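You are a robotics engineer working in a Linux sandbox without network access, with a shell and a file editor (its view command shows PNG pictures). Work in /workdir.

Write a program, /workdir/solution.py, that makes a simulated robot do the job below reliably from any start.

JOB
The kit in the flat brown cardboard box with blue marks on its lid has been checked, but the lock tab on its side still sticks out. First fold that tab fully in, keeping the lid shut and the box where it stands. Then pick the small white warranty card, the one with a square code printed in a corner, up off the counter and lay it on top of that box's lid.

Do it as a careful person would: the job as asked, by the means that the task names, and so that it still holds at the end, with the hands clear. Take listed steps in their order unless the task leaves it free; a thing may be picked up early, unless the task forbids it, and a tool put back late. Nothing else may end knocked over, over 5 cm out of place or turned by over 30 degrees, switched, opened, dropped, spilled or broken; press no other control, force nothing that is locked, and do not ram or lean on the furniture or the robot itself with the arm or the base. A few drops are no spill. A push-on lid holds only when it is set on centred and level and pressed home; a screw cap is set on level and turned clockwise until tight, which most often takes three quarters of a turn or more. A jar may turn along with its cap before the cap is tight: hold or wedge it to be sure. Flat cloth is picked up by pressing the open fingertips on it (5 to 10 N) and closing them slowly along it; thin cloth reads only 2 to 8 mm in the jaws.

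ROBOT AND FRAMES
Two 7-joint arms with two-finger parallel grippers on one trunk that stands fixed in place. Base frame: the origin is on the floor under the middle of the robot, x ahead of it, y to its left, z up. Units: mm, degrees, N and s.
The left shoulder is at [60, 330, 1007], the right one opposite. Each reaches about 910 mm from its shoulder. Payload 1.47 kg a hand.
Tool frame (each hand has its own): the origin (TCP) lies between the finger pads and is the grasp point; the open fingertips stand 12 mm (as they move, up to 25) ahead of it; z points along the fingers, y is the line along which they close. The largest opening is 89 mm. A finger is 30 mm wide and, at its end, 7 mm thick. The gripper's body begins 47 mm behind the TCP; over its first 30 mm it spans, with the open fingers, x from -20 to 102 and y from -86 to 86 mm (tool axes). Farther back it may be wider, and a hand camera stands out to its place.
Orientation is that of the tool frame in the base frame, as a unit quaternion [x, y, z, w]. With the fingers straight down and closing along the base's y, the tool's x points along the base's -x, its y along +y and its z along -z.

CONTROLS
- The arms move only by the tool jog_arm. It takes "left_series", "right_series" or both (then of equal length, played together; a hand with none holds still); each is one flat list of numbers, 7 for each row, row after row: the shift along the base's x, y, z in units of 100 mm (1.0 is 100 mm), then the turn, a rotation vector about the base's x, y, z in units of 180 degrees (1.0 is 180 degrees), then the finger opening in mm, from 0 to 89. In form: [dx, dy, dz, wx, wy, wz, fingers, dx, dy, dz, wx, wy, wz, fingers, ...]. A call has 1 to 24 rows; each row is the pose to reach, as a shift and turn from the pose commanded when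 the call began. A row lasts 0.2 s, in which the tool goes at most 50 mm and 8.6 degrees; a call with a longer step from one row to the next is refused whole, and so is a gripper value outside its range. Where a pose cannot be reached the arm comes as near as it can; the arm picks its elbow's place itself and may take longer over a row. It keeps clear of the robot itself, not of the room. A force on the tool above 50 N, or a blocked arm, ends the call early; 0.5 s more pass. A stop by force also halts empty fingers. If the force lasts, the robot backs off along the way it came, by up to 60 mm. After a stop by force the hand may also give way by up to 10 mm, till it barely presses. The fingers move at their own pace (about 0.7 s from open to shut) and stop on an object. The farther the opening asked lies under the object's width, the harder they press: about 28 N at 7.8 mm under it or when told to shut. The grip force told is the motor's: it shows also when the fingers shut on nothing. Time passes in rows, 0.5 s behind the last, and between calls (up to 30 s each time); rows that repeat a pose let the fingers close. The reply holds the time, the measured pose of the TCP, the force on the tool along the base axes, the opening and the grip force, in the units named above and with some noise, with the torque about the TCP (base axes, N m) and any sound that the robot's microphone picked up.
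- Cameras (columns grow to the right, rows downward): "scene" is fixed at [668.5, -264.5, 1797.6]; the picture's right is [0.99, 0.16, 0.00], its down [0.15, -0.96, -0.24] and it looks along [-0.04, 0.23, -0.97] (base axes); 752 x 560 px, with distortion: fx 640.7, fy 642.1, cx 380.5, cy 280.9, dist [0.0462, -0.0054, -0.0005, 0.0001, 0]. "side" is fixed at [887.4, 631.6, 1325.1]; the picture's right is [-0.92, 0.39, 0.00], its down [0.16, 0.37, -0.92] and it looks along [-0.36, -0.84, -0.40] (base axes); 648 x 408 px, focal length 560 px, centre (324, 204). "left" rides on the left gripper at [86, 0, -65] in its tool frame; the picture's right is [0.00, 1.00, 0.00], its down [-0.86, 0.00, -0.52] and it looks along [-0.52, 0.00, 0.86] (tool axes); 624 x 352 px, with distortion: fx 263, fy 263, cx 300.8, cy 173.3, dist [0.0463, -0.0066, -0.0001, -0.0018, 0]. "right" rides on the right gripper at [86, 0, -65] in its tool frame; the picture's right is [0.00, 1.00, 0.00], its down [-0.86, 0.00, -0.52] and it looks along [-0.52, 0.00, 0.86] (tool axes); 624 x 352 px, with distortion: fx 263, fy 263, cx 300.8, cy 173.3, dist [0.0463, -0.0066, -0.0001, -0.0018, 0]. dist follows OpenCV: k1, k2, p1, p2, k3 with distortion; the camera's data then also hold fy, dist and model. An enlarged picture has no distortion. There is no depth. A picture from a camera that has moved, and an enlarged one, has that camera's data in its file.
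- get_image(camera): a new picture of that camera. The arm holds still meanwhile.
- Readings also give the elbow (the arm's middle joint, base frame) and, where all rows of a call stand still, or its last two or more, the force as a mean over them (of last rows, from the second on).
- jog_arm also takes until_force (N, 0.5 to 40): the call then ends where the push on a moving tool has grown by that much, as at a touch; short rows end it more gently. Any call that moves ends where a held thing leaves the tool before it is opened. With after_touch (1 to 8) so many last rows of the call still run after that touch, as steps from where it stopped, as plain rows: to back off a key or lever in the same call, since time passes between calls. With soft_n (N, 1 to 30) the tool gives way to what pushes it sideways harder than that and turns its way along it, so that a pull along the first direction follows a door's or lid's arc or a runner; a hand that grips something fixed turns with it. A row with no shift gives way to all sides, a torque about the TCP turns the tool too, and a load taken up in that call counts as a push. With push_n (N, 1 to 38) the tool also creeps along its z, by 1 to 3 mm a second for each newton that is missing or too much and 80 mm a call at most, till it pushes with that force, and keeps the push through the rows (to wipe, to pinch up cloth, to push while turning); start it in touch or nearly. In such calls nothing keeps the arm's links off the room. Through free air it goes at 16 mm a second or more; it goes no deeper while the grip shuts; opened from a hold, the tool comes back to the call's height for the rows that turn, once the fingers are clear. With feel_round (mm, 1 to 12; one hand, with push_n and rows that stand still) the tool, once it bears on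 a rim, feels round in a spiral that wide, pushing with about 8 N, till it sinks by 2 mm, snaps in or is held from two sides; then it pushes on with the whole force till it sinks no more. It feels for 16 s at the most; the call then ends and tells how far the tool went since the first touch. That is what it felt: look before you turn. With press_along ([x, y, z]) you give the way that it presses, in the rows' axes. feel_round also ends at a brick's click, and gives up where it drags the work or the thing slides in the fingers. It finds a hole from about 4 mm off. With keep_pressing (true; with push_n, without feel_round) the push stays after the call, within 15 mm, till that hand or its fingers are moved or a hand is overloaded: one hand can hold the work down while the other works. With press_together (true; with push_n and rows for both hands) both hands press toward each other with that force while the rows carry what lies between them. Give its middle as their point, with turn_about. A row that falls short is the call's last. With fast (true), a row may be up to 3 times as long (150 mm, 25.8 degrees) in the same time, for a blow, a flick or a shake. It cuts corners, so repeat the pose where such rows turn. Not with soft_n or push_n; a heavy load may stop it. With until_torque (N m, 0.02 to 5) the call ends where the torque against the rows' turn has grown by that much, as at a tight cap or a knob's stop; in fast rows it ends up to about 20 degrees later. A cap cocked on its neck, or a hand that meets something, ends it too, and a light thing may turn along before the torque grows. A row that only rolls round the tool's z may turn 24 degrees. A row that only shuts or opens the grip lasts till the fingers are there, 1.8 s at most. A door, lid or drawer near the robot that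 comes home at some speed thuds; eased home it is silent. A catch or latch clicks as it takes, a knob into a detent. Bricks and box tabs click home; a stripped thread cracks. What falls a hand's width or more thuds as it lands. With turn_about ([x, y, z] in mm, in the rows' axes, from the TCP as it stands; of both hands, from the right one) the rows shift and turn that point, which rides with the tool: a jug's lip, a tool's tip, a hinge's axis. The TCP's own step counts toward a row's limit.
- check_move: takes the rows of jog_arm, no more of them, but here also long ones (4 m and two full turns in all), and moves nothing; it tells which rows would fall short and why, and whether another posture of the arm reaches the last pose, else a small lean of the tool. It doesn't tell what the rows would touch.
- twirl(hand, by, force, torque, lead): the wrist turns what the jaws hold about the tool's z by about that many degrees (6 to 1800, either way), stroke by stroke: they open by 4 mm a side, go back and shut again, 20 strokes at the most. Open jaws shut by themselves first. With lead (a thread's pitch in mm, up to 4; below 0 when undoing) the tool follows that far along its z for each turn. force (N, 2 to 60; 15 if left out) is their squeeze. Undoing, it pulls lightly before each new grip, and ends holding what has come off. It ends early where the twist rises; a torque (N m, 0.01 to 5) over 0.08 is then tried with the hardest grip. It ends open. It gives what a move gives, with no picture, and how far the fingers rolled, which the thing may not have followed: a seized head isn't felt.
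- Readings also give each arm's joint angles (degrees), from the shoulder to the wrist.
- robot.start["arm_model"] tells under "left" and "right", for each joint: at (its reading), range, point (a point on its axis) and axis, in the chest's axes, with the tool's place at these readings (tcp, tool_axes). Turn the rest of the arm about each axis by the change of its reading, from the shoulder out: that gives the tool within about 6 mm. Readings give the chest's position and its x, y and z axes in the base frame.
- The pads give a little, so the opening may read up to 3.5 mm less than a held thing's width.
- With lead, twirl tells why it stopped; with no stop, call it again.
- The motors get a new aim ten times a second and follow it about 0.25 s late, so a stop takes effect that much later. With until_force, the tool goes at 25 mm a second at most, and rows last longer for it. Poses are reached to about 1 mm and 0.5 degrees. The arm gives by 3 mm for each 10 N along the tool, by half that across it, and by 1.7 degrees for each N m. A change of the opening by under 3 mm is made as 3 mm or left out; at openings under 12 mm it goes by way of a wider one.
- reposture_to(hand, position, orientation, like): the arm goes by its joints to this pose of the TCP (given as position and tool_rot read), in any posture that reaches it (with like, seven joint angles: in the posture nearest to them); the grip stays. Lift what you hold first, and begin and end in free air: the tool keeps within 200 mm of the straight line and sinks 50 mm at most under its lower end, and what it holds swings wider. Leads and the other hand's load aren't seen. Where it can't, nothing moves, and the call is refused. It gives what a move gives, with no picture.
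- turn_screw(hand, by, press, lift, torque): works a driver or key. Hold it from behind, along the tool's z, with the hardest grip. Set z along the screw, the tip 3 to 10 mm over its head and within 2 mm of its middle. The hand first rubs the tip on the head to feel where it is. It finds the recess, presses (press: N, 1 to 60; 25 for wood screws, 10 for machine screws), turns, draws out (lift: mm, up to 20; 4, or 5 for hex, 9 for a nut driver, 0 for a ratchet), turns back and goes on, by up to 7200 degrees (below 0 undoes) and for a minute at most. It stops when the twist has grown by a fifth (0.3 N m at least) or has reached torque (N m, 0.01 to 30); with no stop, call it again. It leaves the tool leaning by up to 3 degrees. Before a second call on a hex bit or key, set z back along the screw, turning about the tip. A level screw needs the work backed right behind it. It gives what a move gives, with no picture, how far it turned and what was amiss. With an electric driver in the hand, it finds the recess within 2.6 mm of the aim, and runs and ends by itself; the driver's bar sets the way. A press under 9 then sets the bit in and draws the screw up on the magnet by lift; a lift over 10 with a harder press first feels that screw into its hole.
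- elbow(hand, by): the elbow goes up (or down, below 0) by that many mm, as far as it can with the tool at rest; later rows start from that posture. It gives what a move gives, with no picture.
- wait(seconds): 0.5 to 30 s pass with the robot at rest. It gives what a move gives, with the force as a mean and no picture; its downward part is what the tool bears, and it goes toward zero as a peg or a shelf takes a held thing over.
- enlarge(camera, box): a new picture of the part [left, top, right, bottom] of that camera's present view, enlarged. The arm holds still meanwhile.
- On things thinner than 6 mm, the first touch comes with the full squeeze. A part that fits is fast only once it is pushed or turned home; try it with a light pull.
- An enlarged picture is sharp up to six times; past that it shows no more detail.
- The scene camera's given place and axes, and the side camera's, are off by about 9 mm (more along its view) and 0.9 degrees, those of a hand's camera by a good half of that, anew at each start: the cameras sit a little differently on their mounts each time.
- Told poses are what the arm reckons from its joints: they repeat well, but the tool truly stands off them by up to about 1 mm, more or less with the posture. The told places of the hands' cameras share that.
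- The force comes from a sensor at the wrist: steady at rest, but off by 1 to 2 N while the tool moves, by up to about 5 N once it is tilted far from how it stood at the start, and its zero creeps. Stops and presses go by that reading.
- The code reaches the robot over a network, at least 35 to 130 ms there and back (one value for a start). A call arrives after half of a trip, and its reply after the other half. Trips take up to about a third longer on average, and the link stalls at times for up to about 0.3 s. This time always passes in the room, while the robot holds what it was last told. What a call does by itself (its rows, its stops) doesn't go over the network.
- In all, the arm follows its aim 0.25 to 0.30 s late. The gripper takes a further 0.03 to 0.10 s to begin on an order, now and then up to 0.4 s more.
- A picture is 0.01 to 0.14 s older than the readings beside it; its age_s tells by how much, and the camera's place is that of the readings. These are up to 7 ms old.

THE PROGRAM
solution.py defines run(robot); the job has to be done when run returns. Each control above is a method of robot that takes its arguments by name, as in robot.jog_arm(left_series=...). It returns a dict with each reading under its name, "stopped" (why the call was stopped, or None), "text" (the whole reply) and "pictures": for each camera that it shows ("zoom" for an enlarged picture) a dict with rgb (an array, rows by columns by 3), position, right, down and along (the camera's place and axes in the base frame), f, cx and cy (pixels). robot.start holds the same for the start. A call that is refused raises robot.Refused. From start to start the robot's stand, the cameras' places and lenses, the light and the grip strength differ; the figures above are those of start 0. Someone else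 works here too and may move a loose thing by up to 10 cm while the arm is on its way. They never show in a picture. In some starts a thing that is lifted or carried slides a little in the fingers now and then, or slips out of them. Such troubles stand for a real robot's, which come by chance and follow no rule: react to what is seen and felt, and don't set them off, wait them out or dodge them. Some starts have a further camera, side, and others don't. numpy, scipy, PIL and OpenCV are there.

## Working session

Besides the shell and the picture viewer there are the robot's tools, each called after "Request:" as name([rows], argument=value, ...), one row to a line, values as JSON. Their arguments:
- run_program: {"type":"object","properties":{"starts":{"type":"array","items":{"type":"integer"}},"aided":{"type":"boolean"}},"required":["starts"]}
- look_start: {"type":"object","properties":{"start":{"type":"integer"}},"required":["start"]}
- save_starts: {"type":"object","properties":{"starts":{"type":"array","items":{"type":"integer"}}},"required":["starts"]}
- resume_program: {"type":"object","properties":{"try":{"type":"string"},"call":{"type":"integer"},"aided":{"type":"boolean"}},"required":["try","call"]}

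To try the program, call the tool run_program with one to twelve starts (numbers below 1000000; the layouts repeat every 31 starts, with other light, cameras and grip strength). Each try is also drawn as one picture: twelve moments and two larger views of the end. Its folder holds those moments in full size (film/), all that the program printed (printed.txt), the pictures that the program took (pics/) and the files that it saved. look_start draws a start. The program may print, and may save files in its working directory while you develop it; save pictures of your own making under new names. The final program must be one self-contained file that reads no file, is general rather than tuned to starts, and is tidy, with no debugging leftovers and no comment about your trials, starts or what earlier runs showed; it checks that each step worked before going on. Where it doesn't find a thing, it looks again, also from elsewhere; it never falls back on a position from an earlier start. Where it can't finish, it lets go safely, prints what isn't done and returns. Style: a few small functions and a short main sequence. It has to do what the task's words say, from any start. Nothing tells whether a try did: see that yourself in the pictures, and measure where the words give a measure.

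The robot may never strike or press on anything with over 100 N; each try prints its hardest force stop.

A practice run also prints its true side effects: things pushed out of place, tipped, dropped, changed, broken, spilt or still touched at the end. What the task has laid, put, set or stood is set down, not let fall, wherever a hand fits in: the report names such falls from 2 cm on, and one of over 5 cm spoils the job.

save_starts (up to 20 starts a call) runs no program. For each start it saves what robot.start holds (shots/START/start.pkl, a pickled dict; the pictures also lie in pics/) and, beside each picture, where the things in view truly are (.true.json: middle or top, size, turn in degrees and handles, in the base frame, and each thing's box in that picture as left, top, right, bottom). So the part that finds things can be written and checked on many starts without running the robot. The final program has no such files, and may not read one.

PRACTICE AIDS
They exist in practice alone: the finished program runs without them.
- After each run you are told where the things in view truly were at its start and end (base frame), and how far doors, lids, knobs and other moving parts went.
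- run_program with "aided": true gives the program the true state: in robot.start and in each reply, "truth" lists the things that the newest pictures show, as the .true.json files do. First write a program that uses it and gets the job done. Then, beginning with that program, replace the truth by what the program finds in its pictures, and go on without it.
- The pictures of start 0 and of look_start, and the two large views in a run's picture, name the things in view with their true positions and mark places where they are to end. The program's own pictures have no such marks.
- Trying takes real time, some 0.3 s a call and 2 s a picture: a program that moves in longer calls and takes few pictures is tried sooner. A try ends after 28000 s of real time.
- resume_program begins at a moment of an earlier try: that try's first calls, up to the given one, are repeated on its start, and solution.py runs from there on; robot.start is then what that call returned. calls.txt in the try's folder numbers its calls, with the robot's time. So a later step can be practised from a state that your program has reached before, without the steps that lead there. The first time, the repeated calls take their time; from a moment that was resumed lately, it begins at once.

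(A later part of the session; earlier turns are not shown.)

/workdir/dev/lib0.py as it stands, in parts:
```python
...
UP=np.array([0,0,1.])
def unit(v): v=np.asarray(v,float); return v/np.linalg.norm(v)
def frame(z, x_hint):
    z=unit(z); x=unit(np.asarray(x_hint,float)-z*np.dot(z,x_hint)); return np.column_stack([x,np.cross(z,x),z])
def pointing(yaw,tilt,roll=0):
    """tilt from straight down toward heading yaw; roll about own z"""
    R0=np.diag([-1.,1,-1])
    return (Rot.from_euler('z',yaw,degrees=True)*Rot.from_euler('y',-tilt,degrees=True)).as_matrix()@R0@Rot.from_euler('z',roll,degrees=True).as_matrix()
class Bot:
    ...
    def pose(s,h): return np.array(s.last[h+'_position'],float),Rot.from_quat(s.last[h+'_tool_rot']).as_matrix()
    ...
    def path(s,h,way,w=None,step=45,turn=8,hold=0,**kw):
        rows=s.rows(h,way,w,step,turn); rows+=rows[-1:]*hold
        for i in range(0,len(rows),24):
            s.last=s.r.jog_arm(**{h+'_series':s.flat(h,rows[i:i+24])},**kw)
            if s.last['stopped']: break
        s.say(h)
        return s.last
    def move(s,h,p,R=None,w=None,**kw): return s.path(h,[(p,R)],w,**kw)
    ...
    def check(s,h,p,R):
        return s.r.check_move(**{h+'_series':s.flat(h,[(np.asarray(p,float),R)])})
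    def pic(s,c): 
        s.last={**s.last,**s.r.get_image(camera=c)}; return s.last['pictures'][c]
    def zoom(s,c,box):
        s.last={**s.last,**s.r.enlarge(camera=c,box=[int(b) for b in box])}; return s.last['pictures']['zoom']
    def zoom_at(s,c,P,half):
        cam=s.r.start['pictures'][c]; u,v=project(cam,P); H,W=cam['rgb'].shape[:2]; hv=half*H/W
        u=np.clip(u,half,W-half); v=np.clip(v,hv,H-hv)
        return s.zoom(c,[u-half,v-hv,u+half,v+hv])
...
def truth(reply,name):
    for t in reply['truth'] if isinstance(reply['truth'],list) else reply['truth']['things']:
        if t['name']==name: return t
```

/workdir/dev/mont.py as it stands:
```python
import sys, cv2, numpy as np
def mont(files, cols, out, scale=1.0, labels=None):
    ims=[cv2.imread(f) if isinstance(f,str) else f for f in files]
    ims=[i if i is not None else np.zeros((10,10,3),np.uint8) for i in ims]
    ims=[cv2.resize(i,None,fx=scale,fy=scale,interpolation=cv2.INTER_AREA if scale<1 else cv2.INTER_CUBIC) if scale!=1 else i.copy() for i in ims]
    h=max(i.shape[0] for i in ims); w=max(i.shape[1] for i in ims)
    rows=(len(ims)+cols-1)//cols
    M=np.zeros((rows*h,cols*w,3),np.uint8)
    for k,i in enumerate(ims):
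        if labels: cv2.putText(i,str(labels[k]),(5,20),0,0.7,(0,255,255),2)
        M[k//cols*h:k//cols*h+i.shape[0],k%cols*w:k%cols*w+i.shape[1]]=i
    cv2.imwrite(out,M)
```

Request:
run_program(starts=[0], aided=true)

```text
start 0: the program ran to its end; ended at 92 s after 55 calls; force stops 0; side effects: none; picture: runs/005_start0/film.png
truly, at the start (base frame, mm): lock tab middle [669.0, 33.0, 838.0], turned to 90.0 degrees (shut 0.0, open 150.0); warranty card middle [890.0, -300.0, 800.0], its own corners [[833.0, -270.0, 800.0], [880.0, -364.0, 800.0], [947.0, -330.0, 800.0], [900.0, -236.0, 800.0]], 100% lying open; box lid middle [737.0, -48.0, 870.0], turned to -0.0 degrees (shut 0.0, open 125.0); tuck flap middle [697.0, 25.0, 844.0], turned to 0.5 degrees (shut -17.0, open 90.0); right dust flap middle [652.0, -98.0, 844.0], turned to 0.6 degrees (shut -11.0, open 85.0)
truly, at the end (base frame, mm): lock tab middle [680.0, 5.0, 857.0], turned to -0.0 degrees (shut 0.0, open 150.0); warranty card middle [890.0, -300.0, 800.0], its own corners [[833.0, -270.0, 800.0], [880.0, -364.0, 800.0], [947.0, -330.0, 800.0], [900.0, -236.0, 800.0]], 100% lying open; box lid middle [744.0, -57.0, 870.0], turned to -0.0 degrees (shut 0.0, open 125.0); tuck flap middle [699.0, 14.0, 846.0], turned to 0.5 degrees (shut -17.0, open 90.0); cardboard box middle [744.0, -52.0, 839.0], turned -146.0 degrees; mobile phone middle [788.0, 173.0, 817.0], turned -77.0 degrees; fitting guide middle [783.0, -33.0, 840.0], its own corners [[785.0, 57.0, 845.0], [698.0, -1.0, 837.0], [781.0, -124.0, 834.0], [868.0, -65.0, 843.0]], 100% lying open; bag of steel fittings middle [699.0, -89.0, 816.0]; right dust flap middle [661.0, -111.0, 844.0], turned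 to 0.6 degrees (shut -11.0, open 85.0); ballpoint pen middle [727.0, 252.0, 804.0], turned -26.0 degrees; left dust flap middle [827.0, 1.0, 859.0], turned to 0.6 degrees (shut -11.0, open 85.0); pen cap middle [701.0, 303.0, 805.0], turned -28.0 degrees; delivery note middle [742.0, 293.0, 800.0], its own corners [[645.0, 373.0, 800.0], [698.0, 175.0, 800.0], [839.0, 213.0, 800.0], [786.0, 411.0, 800.0]], 100% lying open; mouse pad middle [878.0, -2.0, 806.0], turned -94.0 degrees; portable drive middle [884.0, 114.0, 805.0], turned -82.0 degrees; computer mouse middle [900.0, 38.0, 821.0], turned -76.0 degrees
truly, parts that move: lock tab turns from 0 (shut) to 150 (open) degrees: 90 at the start, 0 to 100.5 on the way, -0 at the end; box lid turns from 0 (shut) to 125 (open) degrees: -0 at the start, -0 to -0 on the way, -0 at the end; tuck flap turns from -17 (shut) to 90 (open) degrees: 0.5 at the start, 0.5 to 0.5 on the way, 0.5 at the end; right dust flap turns from -11 (shut) to 85 (open) degrees: 0.6 at the start, 0.6 to 0.6 on the way, 0.6 at the end; left dust flap turns from -11 (shut) to 85 (open) degrees: 0.6 at the start, 0.6 to 0.6 on the way, 0.6 at the end; mouse main button slides from 0 (shut) to 1 (open) mm: -0 at the start, -0 to -0 on the way, -0 at the end; mouse menu button slides from 0 (shut) to 1 (open) mm: -0 at the start, -0 to -0 on the way, -0 at the end
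.3, -90.0] stop None []
right t 61.7 p [680.4, -329.7, 864.2] F [-0.8, -0.8, -0.6] w 0.0 q [0.3, 28.5, -0.3, 131.8, -0.1, -35.5, -89.8] stop None []
right t 65.9 p [680.7, -329.8, 819.0] F [-0.6, -0.7, -0.2] w 0.0 q [0.7, 36.6, -0.7, 129.4, -0.3, -41.1, -89.4] stop stopped in row 18 (right hand): the force on the tool changed by as much as was asked; the commanded pose now lies on the row's line, as far along as the tool got []
touch 55 90 0 [680.7, -329.8, 819.0] [-0.6, -0.7, -0.4] tip z 805.0620925966696
right t 67.7 p [679.2, -329.9, 863.4] F [-0.5, -0.6, -1.0] w 0.0 q [1.1, 28.2, -1.2, 131.9, -0.5, -34.7, -89.2] stop None []
right t 71.1 p [688.1, -330.1, 871.8] F [-0.4, -0.2, -0.5] w 0.0 q [37.9, 28.4, -37.7, 114.2, 47.7, 17.4, -34.5] stop None []
right t 75.1 p [688.2, -330.4, 827.5] F [-0.2, -0.5, 0.0] w 0.0 q [31.4, 32.6, -29.3, 113.4, 54.8, 12.5, -41.2] stop stopped in row 17 (right hand): the force on the tool changed by as much as was asked; the commanded pose now lies on the row's line, as far along as the tool got []
touch 30 180 0 [688.3, -330.3, 827.5] [-0.3, -0.4, -0.3] tip z 806.4555826880381
right t 77.0 p [687.3, -329.7, 870.3] F [-0.6, 0.0, 0.4] w 0.0 q [37.0, 28.0, -36.6, 114.5, 46.8, 16.8, -34.0] stop None []
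right t 79.2 p [680.4, -329.8, 864.5] F [-0.2, -0.9, -0.7] w 0.0 q [38.7, 28.7, -37.6, 114.1, 154.3, 14.0, -138.6] stop None []
right t 82.9 p [680.4, -330.4, 825.1] F [-0.4, -0.8, -0.1] w 0.0 q [39.3, 34.6, -38.6, 114.5, 158.1, 19.2, -138.8] stop stopped in row 16 (right hand): the force on the tool changed by as much as was asked; the commanded pose now lies on the row's line, as far along as the tool got []
touch 55 180 0 [680.4, -330.4, 825.1] [-0.6, -0.9, -0.2] tip z 811.1620925966696
right t 84.8 p [679.4, -329.5, 863.3] F [-0.4, -0.3, -1.1] w 0.0 q [39.9, 29.1, -38.8, 114.3, 153.7, 14.3, -137.0] stop None []
right t 86.0 p [681.0, -330.7, 864.9] F [-0.3, -0.7, -0.6] w 40.0 q [39.6, 29.2, -38.7, 114.0, 153.4, 14.2, -136.7] stop None []
right t 89.7 p [680.2, -329.8, 825.1] F [-1.0, -0.8, 0.1] w 40.0 q [40.6, 35.1, -39.9, 114.7, 157.7, 19.5, -137.5] stop stopped in row 16 (right hand): the force on the tool changed by as much as was asked; the commanded pose now lies on the row's line, as far along as the tool got []
touch 55 180 40 [680.4, -329.7, 825.1] [-0.6, -1.0, -0.5] tip z 811.1620925966696
right t 91.5 p [679.5, -330.0, 863.5] F [-0.3, -0.6, -0.9] w 40.0 q [41.1, 29.6, -40.0, 114.5, 152.9, 14.7, -135.6] stop None []
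```

```bash
cd /workdir; grep -v '^right t' runs/005_start0/printed.txt | grep -v '^left_\|^right_\|^chest' | cut -c1-220; python3 - <<'E'
import sys,glob; sys.path.insert(0,'dev')
from mont import *
f=sorted(glob.glob('runs/005_start0/pics/*.png'))[4:]
print(f)
mont(f,3,'view/a.png',0.8)
E
```

```text
left t 3.8 p [626.3, 93.6, 910.3] F [0.2, 0.1, 0.0] w 0.0 q [129.1, -50.7, -103.8, 127.8, 22.4, -6.1, -176.2] stop None []
left t 4.9 p [638.6, 83.1, 839.6] F [0.3, 0.1, 0.2] w 0.0 q [136.0, -62.4, -111.8, 123.9, 12.9, -11.4, -176.4] stop None []
left t 6.9 p [655.9, 53.5, 830.3] F [-0.3, 0.8, 0.0] w 0.0 q [143.7, -63.6, -114.9, 117.9, 12.9, -12.4, -175.2] stop None []
left t 9.2 p [657.3, 52.3, 839.7] F [-1.1, 1.1, 0.0] w 0.0 q [143.7, -62.2, -114.7, 117.9, 13.2, -11.7, -174.3] stop None []
    20 -10 (87.3, [680.0, 13.0, 842.0]) 1.5
left t 10.6 p [654.8, 53.2, 847.2] F [0.1, -0.2, -0.3] w 0.0 q [142.7, -61.4, -113.8, 118.7, 13.5, -11.2, -173.5] stop None []
    21 -2 (73.3, [680.0, 13.0, 840.0]) -0.2
left t 12.0 p [655.0, 51.6, 855.7] F [0.2, 0.3, -0.3] w 0.0 q [142.8, -60.0, -113.4, 118.7, 13.8, -10.6, -172.6] stop None []
    19 6 (55.8, [680.0, 13.0, 840.0]) 0.2
left t 13.4 p [657.4, 48.1, 863.0] F [-0.1, 0.4, 0.2] w 0.0 q [143.7, -58.5, -113.7, 118.2, 14.2, -10.4, -171.9] stop None []
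    15 13 (37.2, [680.0, 12.0, 840.0]) 0.4
left t 14.8 p [659.3, 44.7, 866.6] F [0.0, 0.4, 0.1] w 0.0 q [144.5, -57.7, -114.0, 117.5, 14.7, -9.6, -171.0] stop None []
    11 17 (25.3, [680.0, 12.0, 839.0]) 0.3
left t 16.1 p [660.4, 41.2, 867.7] F [0.3, 0.2, -0.2] w 0.0 q [145.0, -57.9, -114.0, 117.0, 14.6, -9.8, -170.9] stop None []
    8 18 (0.0, [680.0, 11.0, 840.0]) 0.0
left t 17.3 p [661.8, 39.1, 866.9] F [0.2, 0.3, -0.2] w 0.0 q [145.6, -58.1, -114.3, 116.5, 14.6, -9.8, -170.8] stop None []
    5 18 (0.0, [680.0, 11.0, 840.0]) 0.2
left t 18.5 p [663.4, 37.2, 868.1] F [0.2, 0.2, -0.1] w 0.0 q [146.0, -57.9, -114.5, 116.1, 14.6, -9.7, -170.6] stop None []
    3 18 (0.0, [680.0, 11.0, 840.0]) 0.1
left t 19.7 p [664.6, 35.3, 867.9] F [0.2, 0.2, 0.0] w 0.0 q [146.5, -58.0, -114.7, 115.7, 14.6, -9.6, -170.5] stop None []
    1 18 (-0.0, [680.0, 11.0, 840.0]) 0.1
left t 20.9 p [664.8, 34.4, 866.8] F [0.1, 0.5, -0.2] w 0.0 q [146.7, -58.1, -114.8, 115.6, 14.6, -9.7, -170.5] stop None []
    -1 18 (-0.0, [680.0, 11.0, 840.0]) 0.4
left t 22.1 p [665.8, 31.6, 867.8] F [-0.6, 0.9, -0.2] w 0.0 q [147.3, -58.2, -115.0, 115.2, 14.4, -10.2, -170.5] stop None []
    -3 18 (-0.0, [680.0, 8.0, 841.0]) 1.1
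left t 23.3 p [666.8, 30.8, 867.8] F [-0.9, 0.7, 0.0] w 0.0 q [147.6, -58.0, -115.2, 114.8, 14.7, -9.6, -170.1] stop None []
    -5 18 (-0.0, [680.0, 6.0, 842.0]) 1.1
time_s: 23.3
left joints allow a turn about the tool's z of: [90.0, -360.0]
left t 24.3 p [632.1, 84.2, 890.5] F [0.0, 0.0, 0.0] w 0.0 q [132.6, -54.3, -107.9, 126.6, 12.6, -8.5, -169.5] stop None []
touch 0 0 0 [700.4, -329.4, 823.3] [0.1, 0.0, -0.1] tip z 799.0
touch 0 0 45 [700.7, -329.1, 822.4] [-0.1, -0.2, -0.1] tip z 798.1
touch 20 90 0 [692.9, -330.2, 823.2] [-0.2, -0.3, -0.1] tip z 800.3654693149025
touch 40 90 0 [684.8, -329.8, 820.7] [-0.3, -0.5, -0.2] tip z 802.0851200322089
touch 55 90 0 [680.7, -329.8, 819.0] [-0.6, -0.7, -0.4] tip z 805.0620925966696
touch 30 180 0 [688.3, -330.3, 827.5] [-0.3, -0.4, -0.3] tip z 806.4555826880381
touch 55 180 0 [680.4, -330.4, 825.1] [-0.6, -0.9, -0.2] tip z 811.1620925966696
touch 55 180 40 [680.4, -329.7, 825.1] [-0.6, -1.0, -0.5] tip z 811.1620925966696
['runs/005_start0/pics/002_left.png', 'runs/005_start0/pics/006_zoom.png', 'runs/005_start0/pics/007_left.png', 'runs/005_start0/pics/012_zoom.png', 'runs/005_start0/pics/016_zoom.png', 'runs/005_start0/pics/021_zoom.png', 'runs/005_start0/pics/027_zoom.png']
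```

View /workdir/view/a.png

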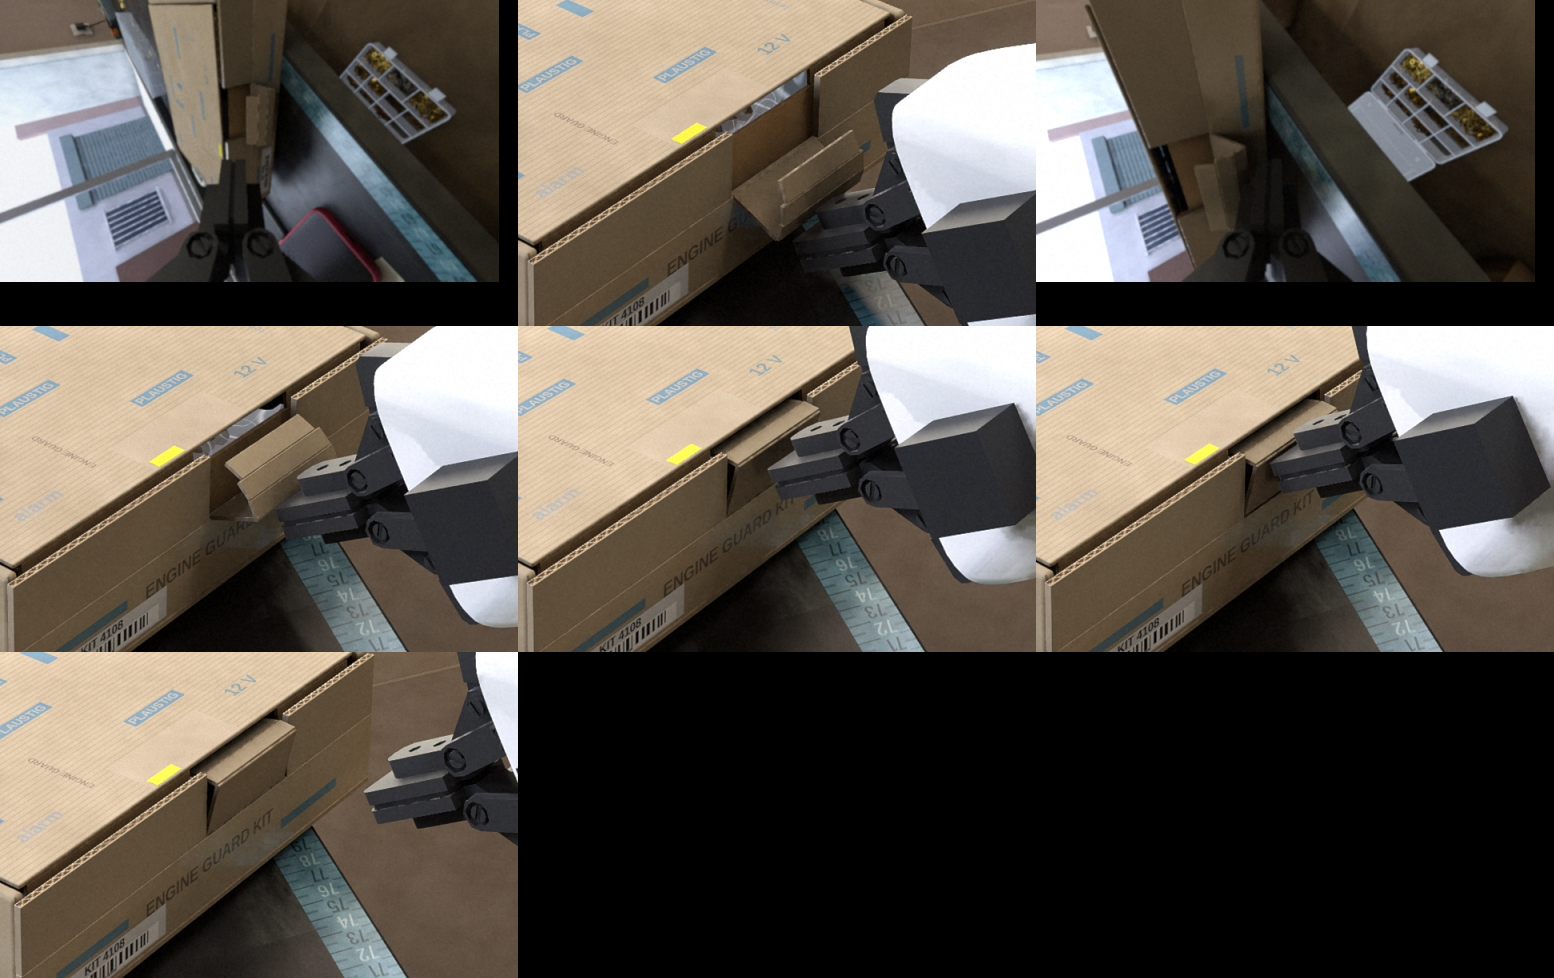

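```bash
cd /workdir; cat > dev/e3.py <<'E'
TIP=24.3
def run(robot):
    b=Bot(robot); h='right'
    tab=truth(robot.start,'lock tab'); lid=truth(robot.start,'box lid'); card=truth(robot.start,'warranty card')
    edge=tab['pivot'][0]-12
    def go(tip,R,**k): return b.move(h,np.array(tip,float)-R[:,2]*TIP,R,**k)
    def tip(): p,R=b.pose(h); return p+R[:,2]*TIP
    def cardnow():
        b.pic('right'); t=truth(b.last,'warranty card'); print('CARD',t and (t['centre'],t['own_corners'])); return t
    R=pointing(0,15,90)
    go([edge+20,-280,1020],R,w=89); cardnow()
    R=pointing(0,48,90)
    c=np.array(card['centre'])+[-15,0,0]
    print(b.check(h,c-R[:,2]*TIP,R)['text'])
    go(c+[0,0,60],R,w=0); cardnow()
    go(c+[0,0,15],R)
    go(c+[0,0,-10],R,step=3,until_force=2)
    print(b.last['text'])
    z=tip()[2]
    b.zoom_at('side',c,70)
    go([edge+25,c[1],z],R,step=12,push_n=4,press_along=[0,0,-1])
    print(b.last['text'])
    go(tip()+[0,0,40],R); card=cardnow()
    b.zoom_at('side',[edge,-300,800],70)
E
cat dev/lib0.py dev/e3.py > solution.py
```

```text
(no output)
```

Request:
run_program(starts=[2], aided=true)

```text
start 2: the program ran to its end; ended at 15 s after 12 calls; force stops 0; side effects: none; picture: runs/006_start2/film.png
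truly, at the start (base frame, mm): lock tab middle [719.0, 33.0, 838.0], turned to 90.0 degrees (shut 0.0, open 150.0); warranty card middle [940.0, -300.0, 800.0], its own corners [[883.0, -270.0, 800.0], [930.0, -364.0, 800.0], [997.0, -330.0, 800.0], [950.0, -236.0, 800.0]], 100% lying open; box lid middle [787.0, -48.0, 870.0], turned to -0.0 degrees (shut 0.0, open 125.0); right dust flap middle [702.0, -98.0, 844.0], turned to 0.6 degrees (shut -11.0, open 85.0); bag of steel fittings middle [743.0, -80.0, 819.0]
truly, at the end (base frame, mm): lock tab middle [719.0, 33.0, 838.0], turned to 90.0 degrees (shut 0.0, open 150.0); warranty card middle [753.0, -301.0, 800.0], its own corners [[696.0, -270.0, 800.0], [743.0, -364.0, 800.0], [810.0, -331.0, 800.0], [764.0, -237.0, 800.0]], 100% lying open; box lid middle [787.0, -48.0, 870.0], turned to -0.0 degrees (shut 0.0, open 125.0); right dust flap middle [702.0, -98.0, 844.0], turned to 0.6 degrees (shut -11.0, open 85.0); bag of steel fittings middle [743.0, -80.0, 819.0]; cardboard box middle [788.0, -45.0, 839.0], turned -149.0 degrees; fitting guide middle [829.0, -28.0, 841.0], its own corners [[836.0, 62.0, 843.0], [746.0, 9.0, 835.0], [821.0, -119.0, 837.0], [911.0, -65.0, 845.0]], 100% lying open; tuck flap middle [747.0, 25.0, 844.0], turned to 0.5 degrees (shut -17.0, open 90.0); calculator equals key middle [1038.0, -186.0, 815.0], slid to -0.0 (shut 0.0, open 2.0); left dust flap middle [874.0, 4.0, 859.0], turned to 0.6 degrees (shut -11.0, open 85.0); left catch middle [1027.0, -460.0, 844.0], turned to 0.0 degrees (shut 0.0, open 110.0); calculator plus key middle [1053.0, -184.0, 815.0], slid to -0.0 (shut 0.0, open 2.0); calculator point key middle [1050.0, -161.0, 815.0], slid to -0.0 (shut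 0.0, open 2.0); mouse pad middle [928.0, -2.0, 806.0], turned -94.0 degrees; calculator double zero key middle [1047.0, -140.0, 815.0], slid to -0.0 (shut 0.0, open 2.0); calculator minus key middle [1070.0, -181.0, 815.0], slid to -0.0 (shut 0.0, open 2.0)
truly, parts that move: lock tab turns from 0 (shut) to 150 (open) degrees: 90 at the start, 90 to 90 on the way, 90 at the end; box lid turns from 0 (shut) to 125 (open) degrees: -0 at the start, -0 to -0 on the way, -0 at the end; right dust flap turns from -11 (shut) to 85 (open) degrees: 0.6 at the start, 0.6 to 0.6 on the way, 0.6 at the end; tuck flap turns from -17 (shut) to 90 (open) degrees: 0.5 at the start, 0.5 to 0.5 on the way, 0.5 at the end; left dust flap turns from -11 (shut) to 85 (open) degrees: 0.6 at the start, 0.6 to 0.6 on the way, 0.6 at the end; calculator equals key slides from 0 (shut) to 2 (open) mm: -0 at the start, -0 to -0 on the way, -0 at the end; left catch turns from 0 (shut) to 110 (open) degrees: 0 at the start, 0 to 0 on the way, 0 at the end; calculator plus key slides from 0 (shut) to 2 (open) mm: -0 at the start, -0 to -0 on the way, -0 at the end
0.0, -236.0, 800.0]])
right t 8.0 p [906.5, -301.3, 829.8] F [-0.3, -0.5, -0.2] w 0.0 q [22.2, 74.2, -37.6, 52.9, 67.7, 17.8, -122.9] stop None []
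right t 9.8 p [907.6, -299.7, 821.0] F [0.1, -0.5, 0.5] w 0.0 q [22.7, 76.4, -39.9, 51.2, 70.6, 18.5, -123.1] stop stopped in row 6 (right hand): the force on the tool changed by as much as was asked; the commanded pose now lies on the row's line, as far along as the tool got []
time_s: 9.8
left_position: [379.1, 96.2, 1138.0]
left_tool_rot: [0.001, 1.0, 0.001, 0.0]
left_force: [0.0, -0.1, -0.1]
left_wrist_torque: [0.0, -0.01, 0.0]
left_width: 88.8
left_grip_force: 0.0
left_joint angles: [49.3, -14.6, -10.8, 103.7, -2.7, 90.7, -141.3]
left_elbow: [51.9, 354.9, 1303.9]
right_position: [907.6, -299.7, 821.0]
right_tool_rot: [0.645, 0.646, 0.289, 0.289]
right_force: [0.1, -0.5, 0.5]
right_wrist_torque: [0.05, -0.03, 0.06]
right_width: 0.0
right_grip_force: 22.6
right_joint angles: [22.7, 76.4, -39.9, 51.2, 70.6, 18.5, -123.1]
right_elbow: [344.1, -247.1, 1036.8]
right joints allow a turn about the tool's z of: [300.0, -120.0]
chest position: [-0.0, -0.1, 1007.1]
chest axes: [[1.0, 0.0, 0.0], [0.0, 1.0, 0.0], [0.0, 0.0, 1.0]]
stopped in row 6 (right hand): the force on the tool changed by as much as was asked; the commanded pose now lies on the row's line, as far along as the tool got
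right t 13.8 p [721.2, -300.2, 820.9] F [0.9, 0.2, 4.6] w 0.0 q [55.4, 53.8, -55.0, 105.9, 125.9, 21.1, -176.9] stop None []
time_s: 13.8
left_position: [379.1, 96.2, 1137.9]
left_tool_rot: [0.001, 1.0, 0.001, 0.0]
left_force: [-0.1, -0.2, 0.0]
left_wrist_torque: [0.03, -0.01, 0.0]
left_width: 88.8
left_grip_force: 0.1
left_joint angles: [49.3, -14.6, -10.8, 103.7, -2.7, 90.8, -141.3]
left_elbow: [51.9, 354.9, 1303.9]
right_position: [721.2, -300.2, 820.9]
right_tool_rot: [0.646, 0.644, 0.289, 0.29]
right_force: [0.9, 0.2, 4.6]
right_wrist_torque: [0.02, -0.07, 0.03]
right_width: 0.0
right_grip_force: 22.2
right_joint angles: [55.4, 53.8, -55.0, 105.9, 125.9, 21.1, -176.9]
right_elbow: [240.0, -145.0, 1155.9]
right joints allow a turn about the tool's z of: [360.0, -40.0]
chest position: [-0.1, 0.0, 1007.1]
chest axes: [[1.0, 0.0, 0.0001], [0.0, 1.0, -0.0001], [-0.0001, 0.0001, 1.0]]
right t 14.9 p [721.5, -300.4, 858.9] F [-0.2, -0.8, -0.1] w 0.0 q [61.2, 54.2, -63.3, 108.4, 115.7, 25.4, -165.0] stop None []
CARD ([753.0, -301.0, 800.0], [[696.0, -270.0, 800.0], [743.0, -364.0, 800.0], [810.0, -331.0, 800.0], [764.0, -237.0, 800.0]])
```

```bash
cd /workdir; head -8 runs/006_start2/printed.txt | cut -c1-260; python3 - <<'E'
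import sys,glob; sys.path.insert(0,'dev')
from mont import *
f=sorted(glob.glob('runs/006_start2/pics/*.png'))[4:]
print(f)
mont(f,3,'view/a.png',0.8)
E
```

```text
right t 3.1 p [729.1, -279.3, 1043.5] F [0.0, -0.2, 0.0] w 88.8 q [41.9, 41.5, -62.0, 69.4, 39.5, 73.9, -104.5] stop None []
CARD ([940.0, -300.0, 800.0], [[883.0, -270.0, 800.0], [930.0, -364.0, 800.0], [997.0, -330.0, 800.0], [950.0, -236.0, 800.0]])
every row is in reach
right t 6.0 p [906.7, -299.8, 877.8] F [-0.1, -0.4, -0.4] w 0.0 q [24.2, 69.7, -41.4, 55.3, 66.3, 22.1, -120.6] stop None []
CARD ([940.0, -300.0, 800.0], [[883.0, -270.0, 800.0], [930.0, -364.0, 800.0], [997.0, -330.0, 800.0], [950.0, -236.0, 800.0]])
right t 8.0 p [906.5, -301.3, 829.8] F [-0.3, -0.5, -0.2] w 0.0 q [22.2, 74.2, -37.6, 52.9, 67.7, 17.8, -122.9] stop None []
right t 9.8 p [907.6, -299.7, 821.0] F [0.1, -0.5, 0.5] w 0.0 q [22.7, 76.4, -39.9, 51.2, 70.6, 18.5, -123.1] stop stopped in row 6 (right hand): the force on the tool changed by as much as was asked; the commanded pose now lies on the row's line, as far along
time_s: 9.8
['runs/006_start2/pics/002_right.png', 'runs/006_start2/pics/006_right.png', 'runs/006_start2/pics/009_zoom.png', 'runs/006_start2/pics/013_right.png', 'runs/006_start2/pics/014_zoom.png']
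```

View /workdir/view/a.png

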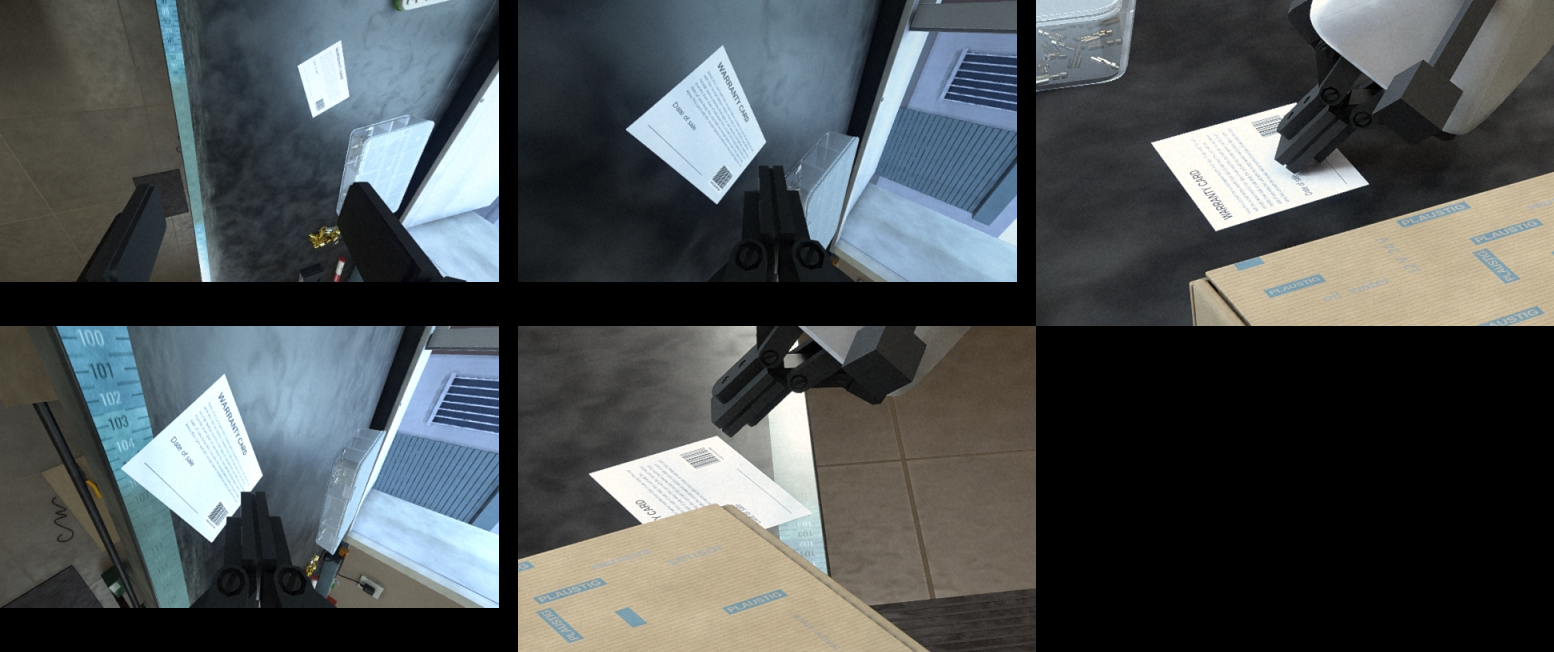

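```bash
cd /workdir; cat >> dev/lib0.py <<'E'
TIP=24.3
def chain(model,q):
    """joint points for joint angles q"""
    T=np.eye(4); pts=[]
    for a0,a,p,ax in zip(model['at'],q,model['point'],model['axis']):
        pts.append((T@np.r_[p,1])[:3]+[0,0,1007])
        R=Rot.from_rotvec(np.radians(a-a0)*unit(ax)).as_matrix(); M=np.eye(4); M[:3,:3]=R; M[:3,3]=p-R@np.array(p); T=T@M
    return np.array(pts)
def say(s,h):
    l=s.last; pts=chain(s.r.start['arm_model'][h],l[h+'_joint angles']); p,R=s.pose(h)
    extra=[x for x in l['text'].split('\n') if not x.startswith(('left','right','chest','time_s'))]
    print(h[0],l['time_s'],'tip',(p+R[:,2]*TIP).round(1),'F',l[h+'_force'],'w',l[h+'_width'],'q',np.round(l[h+'_joint angles']).astype(int),'wr',pts[5].round().astype(int),[e[:70] for e in extra])
Bot.say=say
Bot.go=lambda s,h,tip,R,**k: s.move(h,np.array(tip,float)-R[:,2]*TIP,R,**k)
Bot.tip=lambda s,h: s.pose(h)[0]+s.pose(h)[1][:,2]*TIP
def post(s,h,tip,R,like=None):
    k={'like':like} if like else {}
    s.last=s.r.reposture_to(hand=h,position=list(map(float,np.array(tip)-R[:,2]*TIP)),orientation=list(map(float,Rot.from_matrix(R).as_quat())),**k); s.say(h)
Bot.post=post
E
cat > dev/e4.py <<'E'
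def run(robot):
    b=Bot(robot)
    tab=truth(robot.start,'lock tab'); lid=truth(robot.start,'box lid'); card=truth(robot.start,'warranty card')
    P=np.array(tab['pivot']); u=unit(-np.array(tab['axis'])*[1,1,0]); n=np.cross(UP,u); C=np.array(lid['centre'])
    edge=P[0]-37
    def state(nm):
        t=truth(b.last,nm); print('   TRUE',nm,t and {k:t[k] for k in('now','pivot','centre','own_corners') if k in t}); return t
    # look
    Rl=pointing(-20,22,180)
    cam=C+[0,0,330]; tipl=cam-Rl@[86,0,-65-TIP]
    b.post('left',tipl,Rl,[-20,20,0,100,0,60,0])
    b.pic('left'); b.zoom('left',[156,0,468,176+60])
    al=np.radians(32); R=frame(-n*np.cos(al)-UP*np.sin(al), -u)
    def at(a,h,s=0): return P+n*a+UP*h+u*s
    b.go('left',at(110,150),pointing(-40,40,90+45*0),w=0) if 0 else None
    b.post('left',at(90,90),R,[-10,20,0,120,0,-30,-90])
    Rr=pointing(20,35,-90)
    b.post('right',C+[0,0,120],Rr,[20,20,0,100,0,30,90])
    b.go('right',C+[0,0,20],Rr,w=0)
    b.go('right',C+[0,0,-10],Rr,step=3,until_force=2); state('box lid')
    b.go('right',b.tip('right'),Rr,hold=5,push_n=7,press_along=[0,0,-1],keep_pressing=True); state('lock tab')
    b.go('left',at(45,40,52),R,w=0); b.go('left',at(20,10,52),R)
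    b.go('left',at(-10,10,52),R,step=2,until_force=2); print('wall a',np.dot(b.tip('left')-P,n)); state('lock tab')
    b.path('left',[(at(48,10,52)-R[:,2]*TIP,R),(at(48,-10,0)-R[:,2]*TIP,R)])
    b.go('left',at(48,-36),R,step=3,until_force=2); h0=b.tip('left')[2]-P[2]+1.5; print('h0',h0)
    b.path('left',[(at(a,h)-R[:,2]*TIP,R) for a,h in[(48,h0),(22,h0)]],step=8); state('lock tab')
    b.zoom_at('side',P,70)
    for a,h in [(22,-14),(23,-4),(22,6),(19,12),(16,15)]:
        b.go('left',at(a,h),R,step=4); state('lock tab')
    b.go('left',at(2,15),R,step=1.5,until_force=2.5); print('end a',np.dot(b.tip('left')-P,n)); state('lock tab')
    print(b.last['text'][-400:], b.last['right_force'])
    b.zoom_at('side',P,70)
    b.go('left',at(90,90),R)
    b.go('right',C+[0,0,100],Rr); state('lock tab')
    Rc=pointing(0,20,-90)
    b.go('right',[edge+40,-300,1000],Rc,w=89)
    b.post('left',tipl,Rl,[-20,20,0,100,0,60,0]); b.go('left',tipl,Rl,w=89,hold=3)
    b.pic('left'); b.zoom('left',[156,0,468,176+60]); b.pic('right')
    b.go('left',[420,250,1100],pointing(0,10,180))
E
cat dev/lib0.py dev/e4.py > solution.py
```

```text
(no output)
```

Request:
run_program(starts=[2], aided=true)

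```text
start 2: the program crashed; ended at 0 s after 1 calls; force stops 0; side effects: none; picture: runs/007_start2/film.png
truly, at the start (base frame, mm): lock tab middle [719.0, 33.0, 838.0], turned to 90.0 degrees (shut 0.0, open 150.0); warranty card middle [940.0, -300.0, 800.0], its own corners [[883.0, -270.0, 800.0], [930.0, -364.0, 800.0], [997.0, -330.0, 800.0], [950.0, -236.0, 800.0]], 100% lying open; box lid middle [787.0, -48.0, 870.0], turned to -0.0 degrees (shut 0.0, open 125.0); right dust flap middle [702.0, -98.0, 844.0], turned to 0.6 degrees (shut -11.0, open 85.0); bag of steel fittings middle [743.0, -80.0, 819.0]
truly, at the end (base frame, mm): lock tab middle [719.0, 33.0, 838.0], turned to 90.0 degrees (shut 0.0, open 150.0); warranty card middle [940.0, -300.0, 800.0], its own corners [[883.0, -270.0, 800.0], [930.0, -364.0, 800.0], [997.0, -330.0, 800.0], [950.0, -236.0, 800.0]], 100% lying open; box lid middle [787.0, -48.0, 870.0], turned to -0.0 degrees (shut 0.0, open 125.0); right dust flap middle [702.0, -98.0, 844.0], turned to 0.6 degrees (shut -11.0, open 85.0); bag of steel fittings middle [743.0, -80.0, 819.0]
truly, parts that move: lock tab turns from 0 (shut) to 150 (open) degrees: 90 at the start, 90 to 90 on the way, 90 at the end; box lid turns from 0 (shut) to 125 (open) degrees: -0 at the start, -0 to -0 on the way, -0 at the end; right dust flap turns from -11 (shut) to 85 (open) degrees: 0.6 at the start, 0.6 to 0.6 on the way, 0.6 at the end
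Traceback (most recent call last):
  File "solution.py", line 89, in run
    b.post('left',tipl,Rl,[-20,20,0,100,0,60,0])
    ~~~~~~^^^^^^^^^^^^^^^^^^^^^^^^^^^^^^^^^^^^^^
  File "solution.py", line 77, in post
    s.last=s.r.reposture_to(hand=h,position=list(map(float,np.array(tip)-R[:,2]*TIP)),orientation=list(map(float,Rot.from_matrix(R).as_quat())),**k); s.say(h)
           ~~~~~~~~~~~~~~~~^^^^^^^^^^^^^^^^^^^^^^^^^^^^^^^^^^^^^^^^^^^^^^^^^^^^^^^^^^^^^^^^^^^^^^^^^^^^^^^^^^^^^^^^^^^^^^^^^^^^^^^^^^^^^^^^^^^^^^^^^
Refused: it found no way there; nothing moved
```

```bash
cd /workdir; python3 - <<'E'
s=open('dev/e4.py').read()
s=s.replace("Rl=pointing(-20,22,180)","Rl=pointing(-27,30,180)").replace("cam=C+[0,0,330]","cam=C+[-80,41,300]").replace("[156,0,468,176+60]","[120,0,480,203]")
open('dev/e4.py','w').write(s)
E
cat dev/lib0.py dev/e4.py > solution.py
```

```text
(no output)
```

Request:
run_program(starts=[2], aided=true)

```text
start 2: the program ran to its end; ended at 52 s after 31 calls; force stops 0; side effects: none; picture: runs/008_start2/film.png
truly, at the start (base frame, mm): lock tab middle [719.0, 33.0, 838.0], turned to 90.0 degrees (shut 0.0, open 150.0); warranty card middle [940.0, -300.0, 800.0], its own corners [[883.0, -270.0, 800.0], [930.0, -364.0, 800.0], [997.0, -330.0, 800.0], [950.0, -236.0, 800.0]], 100% lying open; box lid middle [787.0, -48.0, 870.0], turned to -0.0 degrees (shut 0.0, open 125.0); right dust flap middle [702.0, -98.0, 844.0], turned to 0.6 degrees (shut -11.0, open 85.0); bag of steel fittings middle [743.0, -80.0, 819.0]
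truly, at the end (base frame, mm): lock tab middle [726.0, 17.0, 855.0], turned to 0.4 degrees (shut 0.0, open 150.0); warranty card middle [940.0, -300.0, 800.0], its own corners [[883.0, -270.0, 800.0], [930.0, -364.0, 800.0], [997.0, -330.0, 800.0], [950.0, -236.0, 800.0]], 100% lying open; box lid middle [787.0, -47.0, 870.0], turned to -0.0 degrees (shut 0.0, open 125.0); right dust flap middle [702.0, -97.0, 844.0], turned to 0.6 degrees (shut -11.0, open 85.0); bag of steel fittings middle [742.0, -80.0, 816.0]; cardboard box middle [787.0, -44.0, 839.0], turned -149.0 degrees; tuck flap middle [747.0, 25.0, 844.0], turned to 0.5 degrees (shut -17.0, open 90.0); left dust flap middle [874.0, 5.0, 859.0], turned to 0.6 degrees (shut -11.0, open 85.0); left catch middle [1027.0, -460.0, 844.0], turned to 0.0 degrees (shut 0.0, open 110.0); calculator equals key middle [1038.0, -186.0, 815.0], slid to -0.0 (shut 0.0, open 2.0); calculator plus key middle [1053.0, -184.0, 815.0], slid to -0.0 (shut 0.0, open 2.0); calculator point key middle [1050.0, -161.0, 815.0], slid to -0.0 (shut 0.0, open 2.0); mouse pad middle [928.0, -2.0, 806.0], turned -94.0 degrees; calculator double zero key middle [1047.0, -140.0, 815.0], slid to -0.0 (shut 0.0, open 2.0); calculator minus key middle [1070.0, -181.0, 815.0], slid to -0.0 (shut 0.0, open 2.0); calculator zero key middle [1044.0, -118.0, 815.0], slid to -0.0 (shut 0.0, open 2.0)
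truly, parts that move: lock tab turns from 0 (shut) to 150 (open) degrees: 90 at the start, 0.4 to 90 on the way, 0.4 at the end; box lid turns from 0 (shut) to 125 (open) degrees: -0 at the start, -0 to -0 on the way, -0 at the end; right dust flap turns from -11 (shut) to 85 (open) degrees: 0.6 at the start, 0.6 to 0.6 on the way, 0.6 at the end; tuck flap turns from -17 (shut) to 90 (open) degrees: 0.5 at the start, 0.5 to 0.5 on the way, 0.5 at the end; left dust flap turns from -11 (shut) to 85 (open) degrees: 0.6 at the start, 0.6 to 0.6 on the way, 0.6 at the end; mouse main button slides from 0 (shut) to 1 (open) mm: -0 at the start, -0 to -0 on the way, -0 at the end; mouse menu button slides from 0 (shut) to 1 (open) mm: -0 at the start, -0 to -0 on the way, -0 at the end; phone side button slides from 0 (shut) to 1 (open) mm: -0 at the start, -0 to -0 on the way, -0 at the end
   67   61  105  -10   -1 -151] wr [532 218 935] []
   TRUE lock tab {'now': 72.1, 'pivot': [728.0, 18.0, 838.0], 'centre': [720.0, 31.0, 845.0]}
l 32.6 tip [715.3  38.1 833.4] F [0.6, -0.4, -0.3] w 0.0 q [ -34   66   62  105  -10    0 -151] wr [532 220 945] []
   TRUE lock tab {'now': 55.0, 'pivot': [728.0, 18.0, 838.0], 'centre': [721.0, 29.0, 849.0]}
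l 33.9 tip [716.   36.4 842.7] F [0.8, -0.3, -0.9] w 0.0 q [ -34   64   62  106  -10    0 -149] wr [532 218 953] []
   TRUE lock tab {'now': 44.9, 'pivot': [728.0, 18.0, 838.0], 'centre': [722.0, 27.0, 851.0]}
l 35.0 tip [717.3  35.1 849.7] F [0.6, 0.1, -0.4] w 0.0 q [ -34   64   62  106  -10    0 -149] wr [533 218 959] []
   TRUE lock tab {'now': 30.6, 'pivot': [728.0, 18.0, 838.0], 'centre': [723.0, 24.0, 853.0]}
l 36.1 tip [718.9  31.5 852.2] F [0.5, -0.3, 0.6] w 0.0 q [ -33   63   62  105  -10    0 -148] wr [535 214 961] []
   TRUE lock tab {'now': 17.4, 'pivot': [728.0, 19.0, 837.0], 'centre': [725.0, 21.0, 854.0]}
l 37.9 tip [721.9  26.5 854. ] F [0.9, 0.4, 2.1] w 0.0 q [ -32   64   62  104  -10    1 -148] wr [538 210 963] ['heard: click', 'stopped in row 6 (left hand): the force on the tool changed by as much']
end a 9.887258712583858
   TRUE lock tab {'now': 1.2, 'pivot': [728.0, 19.0, 836.0], 'centre': [727.0, 18.0, 853.0]}
, 3.4, 18.8, 90.1]
right_elbow: [279.2, -233.8, 1185.1]
left joints allow a turn about the tool's z of: [70.0, -360.0]
chest position: [-0.2, -0.1, 1007.1]
chest axes: [[1.0, 0.0, 0.0003], [0.0, 1.0, 0.0], [-0.0003, 0.0, 1.0]]
heard: click
stopped in row 6 (left hand): the force on the tool changed by as much as was asked; the commanded pose now lies on the row's line, as far along as the tool got [-1.3, 0.1, 6.2]
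l 39.5 tip [680.7  95.2 923.8] F [0.7, -0.5, -0.4] w 0.0 q [ -52   55   73  117  -10    7 -146] wr [ 499  280 1033] []
r 40.9 tip [785.3 -48.5 963. ] F [-0.4, -0.2, -0.1] w 0.0 q [25 37 -5 77  3 32 90] wr [ 582 -122 1143] []
   TRUE lock tab {'now': 0.4, 'pivot': [727.0, 18.0, 837.0], 'centre': [726.0, 17.0, 855.0]}
r 43.7 tip [ 730.3 -299.5  999.6] F [0.0, -0.1, -0.2] w 88.8 q [ 14  22 -13  86   5  52  90] wr [ 566 -298 1229] []
l 47.6 tip [ 680.5    7.1 1049.3] F [0.6, -0.3, -0.2] w 0.0 q [  5  22  28  86 -15  46   9] wr [ 508  109 1247] []
l 49.1 tip [ 680.4    6.  1049.8] F [0.6, 0.0, -0.2] w 88.8 q [  5  22  28  86 -15  45   9] wr [ 507  109 1246] []
l 51.9 tip [ 419.8  249.4 1100. ] F [-0.2, 0.0, 0.6] w 88.8 q [ -6 -31  15 121   6  78   6] wr [ 298  258 1353] []
```

```bash
cd /workdir; head -24 runs/008_start2/printed.txt | cut -c1-200; python3 - <<'E'
import sys,glob; sys.path.insert(0,'dev')
from mont import *
f=sorted(glob.glob('runs/008_start2/pics/*.png'))[4:]
print(f)
mont(f,3,'view/a.png',0.9)
E
```

```text
l 3.8 tip [ 680.8    6.4 1049.9] F [0.8, 0.0, 0.0] w 88.8 q [  7  21  26  86 -14  45   8] wr [ 507  108 1246] []
l 8.0 tip [680.6  95.7 927.2] F [0.8, -0.5, -0.5] w 88.8 q [ -52   53   74  118   -3    6 -151] wr [ 496  276 1039] []
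r 13.4 tip [787.  -48.2 989.1] F [-0.4, -0.7, -0.6] w 88.8 q [24 36 -4 74  2 35 90] wr [ 583 -124 1168] []
r 14.7 tip [787.4 -47.6 891.9] F [-0.2, -0.5, -0.1] w 0.0 q [24 42 -4 82  3 22 90] wr [ 583 -123 1070] []
r 17.0 tip [787.2 -48.3 873.2] F [-0.3, -0.2, 0.3] w 0.0 q [24 43 -3 82  3 20 89] wr [ 583 -122 1052] ['stopped in row 9 (right hand): the force on the tool changed by as muc']
   TRUE box lid {'now': -0.0, 'pivot': [829.0, -119.0, 871.0], 'centre': [787.0, -48.0, 870.0]}
r 18.9 tip [788.4 -48.4 871.7] F [0.1, -0.2, 5.9] w 0.0 q [24 43 -4 83  3 19 90] wr [ 582 -122 1048] []
   TRUE lock tab {'now': 90.0, 'pivot': [728.0, 18.0, 838.0], 'centre': [719.0, 33.0, 839.0]}
l 20.5 tip [748.4  83.4 876.5] F [0.8, -0.5, -0.6] w 0.0 q [ -38   63   64  100   -6   10 -154] wr [564 262 991] []
l 21.4 tip [762.   62.2 848.4] F [0.9, -0.3, -0.7] w 0.0 q [ -32   67   62   95   -7    8 -154] wr [576 240 963] []
l 24.3 tip [769.9  47.1 846. ] F [0.6, 0.0, -0.5] w 0.0 q [ -29   68   60   92   -7    8 -153] wr [584 225 960] ['stopped in row 11 (left hand): the force on the tool changed by as muc']
wall a 3.1472413092407003
   TRUE lock tab {'now': 90.0, 'pivot': [728.0, 18.0, 838.0], 'centre': [719.0, 33.0, 839.0]}
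l 25.6 tip [702.7  59.5 827.6] F [0.6, -0.3, -0.5] w 0.0 q [ -38   65   62  110   -9   -1 -152] wr [519 238 943] []
l 28.0 tip [702.6  59.3 807.1] F [1.0, -0.3, 0.2] w 0.0 q [ -38   68   61  109  -11   -2 -154] wr [517 238 922] ['stopped in row 9 (left hand): the force on the tool changed by as much']
h0 -28.35250876009843
l 29.7 tip [715.4  35.8 808.5] F [0.6, -0.8, -0.1] w 0.0 q [ -32   69   60  105  -10   -2 -152] wr [531 215 921] []
   TRUE lock tab {'now': 90.0, 'pivot': [728.0, 18.0, 838.0], 'centre': [719.0, 33.0, 839.0]}
l 31.3 tip [716.   37.3 823.1] F [0.3, -0.1, -0.7] w 0.0 q [ -33   67   61  105  -10   -1 -151] wr [532 218 935] []
   TRUE lock tab {'now': 72.1, 'pivot': [728.0, 18.0, 838.0], 'centre': [720.0, 31.0, 845.0]}
l 32.6 tip [715.3  38.1 833.4] F [0.6, -0.4, -0.3] w 0.0 q [ -34   66   62  105  -10    0 -151] wr [532 220 945] []
   TRUE lock tab {'now': 55.0, 'pivot': [728.0, 18.0, 838.0], 'centre': [721.0, 29.0, 849.0]}
l 33.9 tip [716.   36.4 842.7] F [0.8, -0.3, -0.9] w 0.0 q [ -34   64   62  106  -10    0 -149] wr [532 218 953] []
   TRUE lock tab {'now': 44.9, 'pivot': [728.0, 18.0, 838.0], 'centre': [722.0, 27.0, 851.0]}
['runs/008_start2/pics/002_left.png', 'runs/008_start2/pics/003_zoom.png', 'runs/008_start2/pics/020_zoom.png', 'runs/008_start2/pics/028_zoom.png', 'runs/008_start2/pics/036_left.png', 'runs/008_start2/pics/037_zoom.png', 'runs/008_start2/pics/038_right.png']
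```

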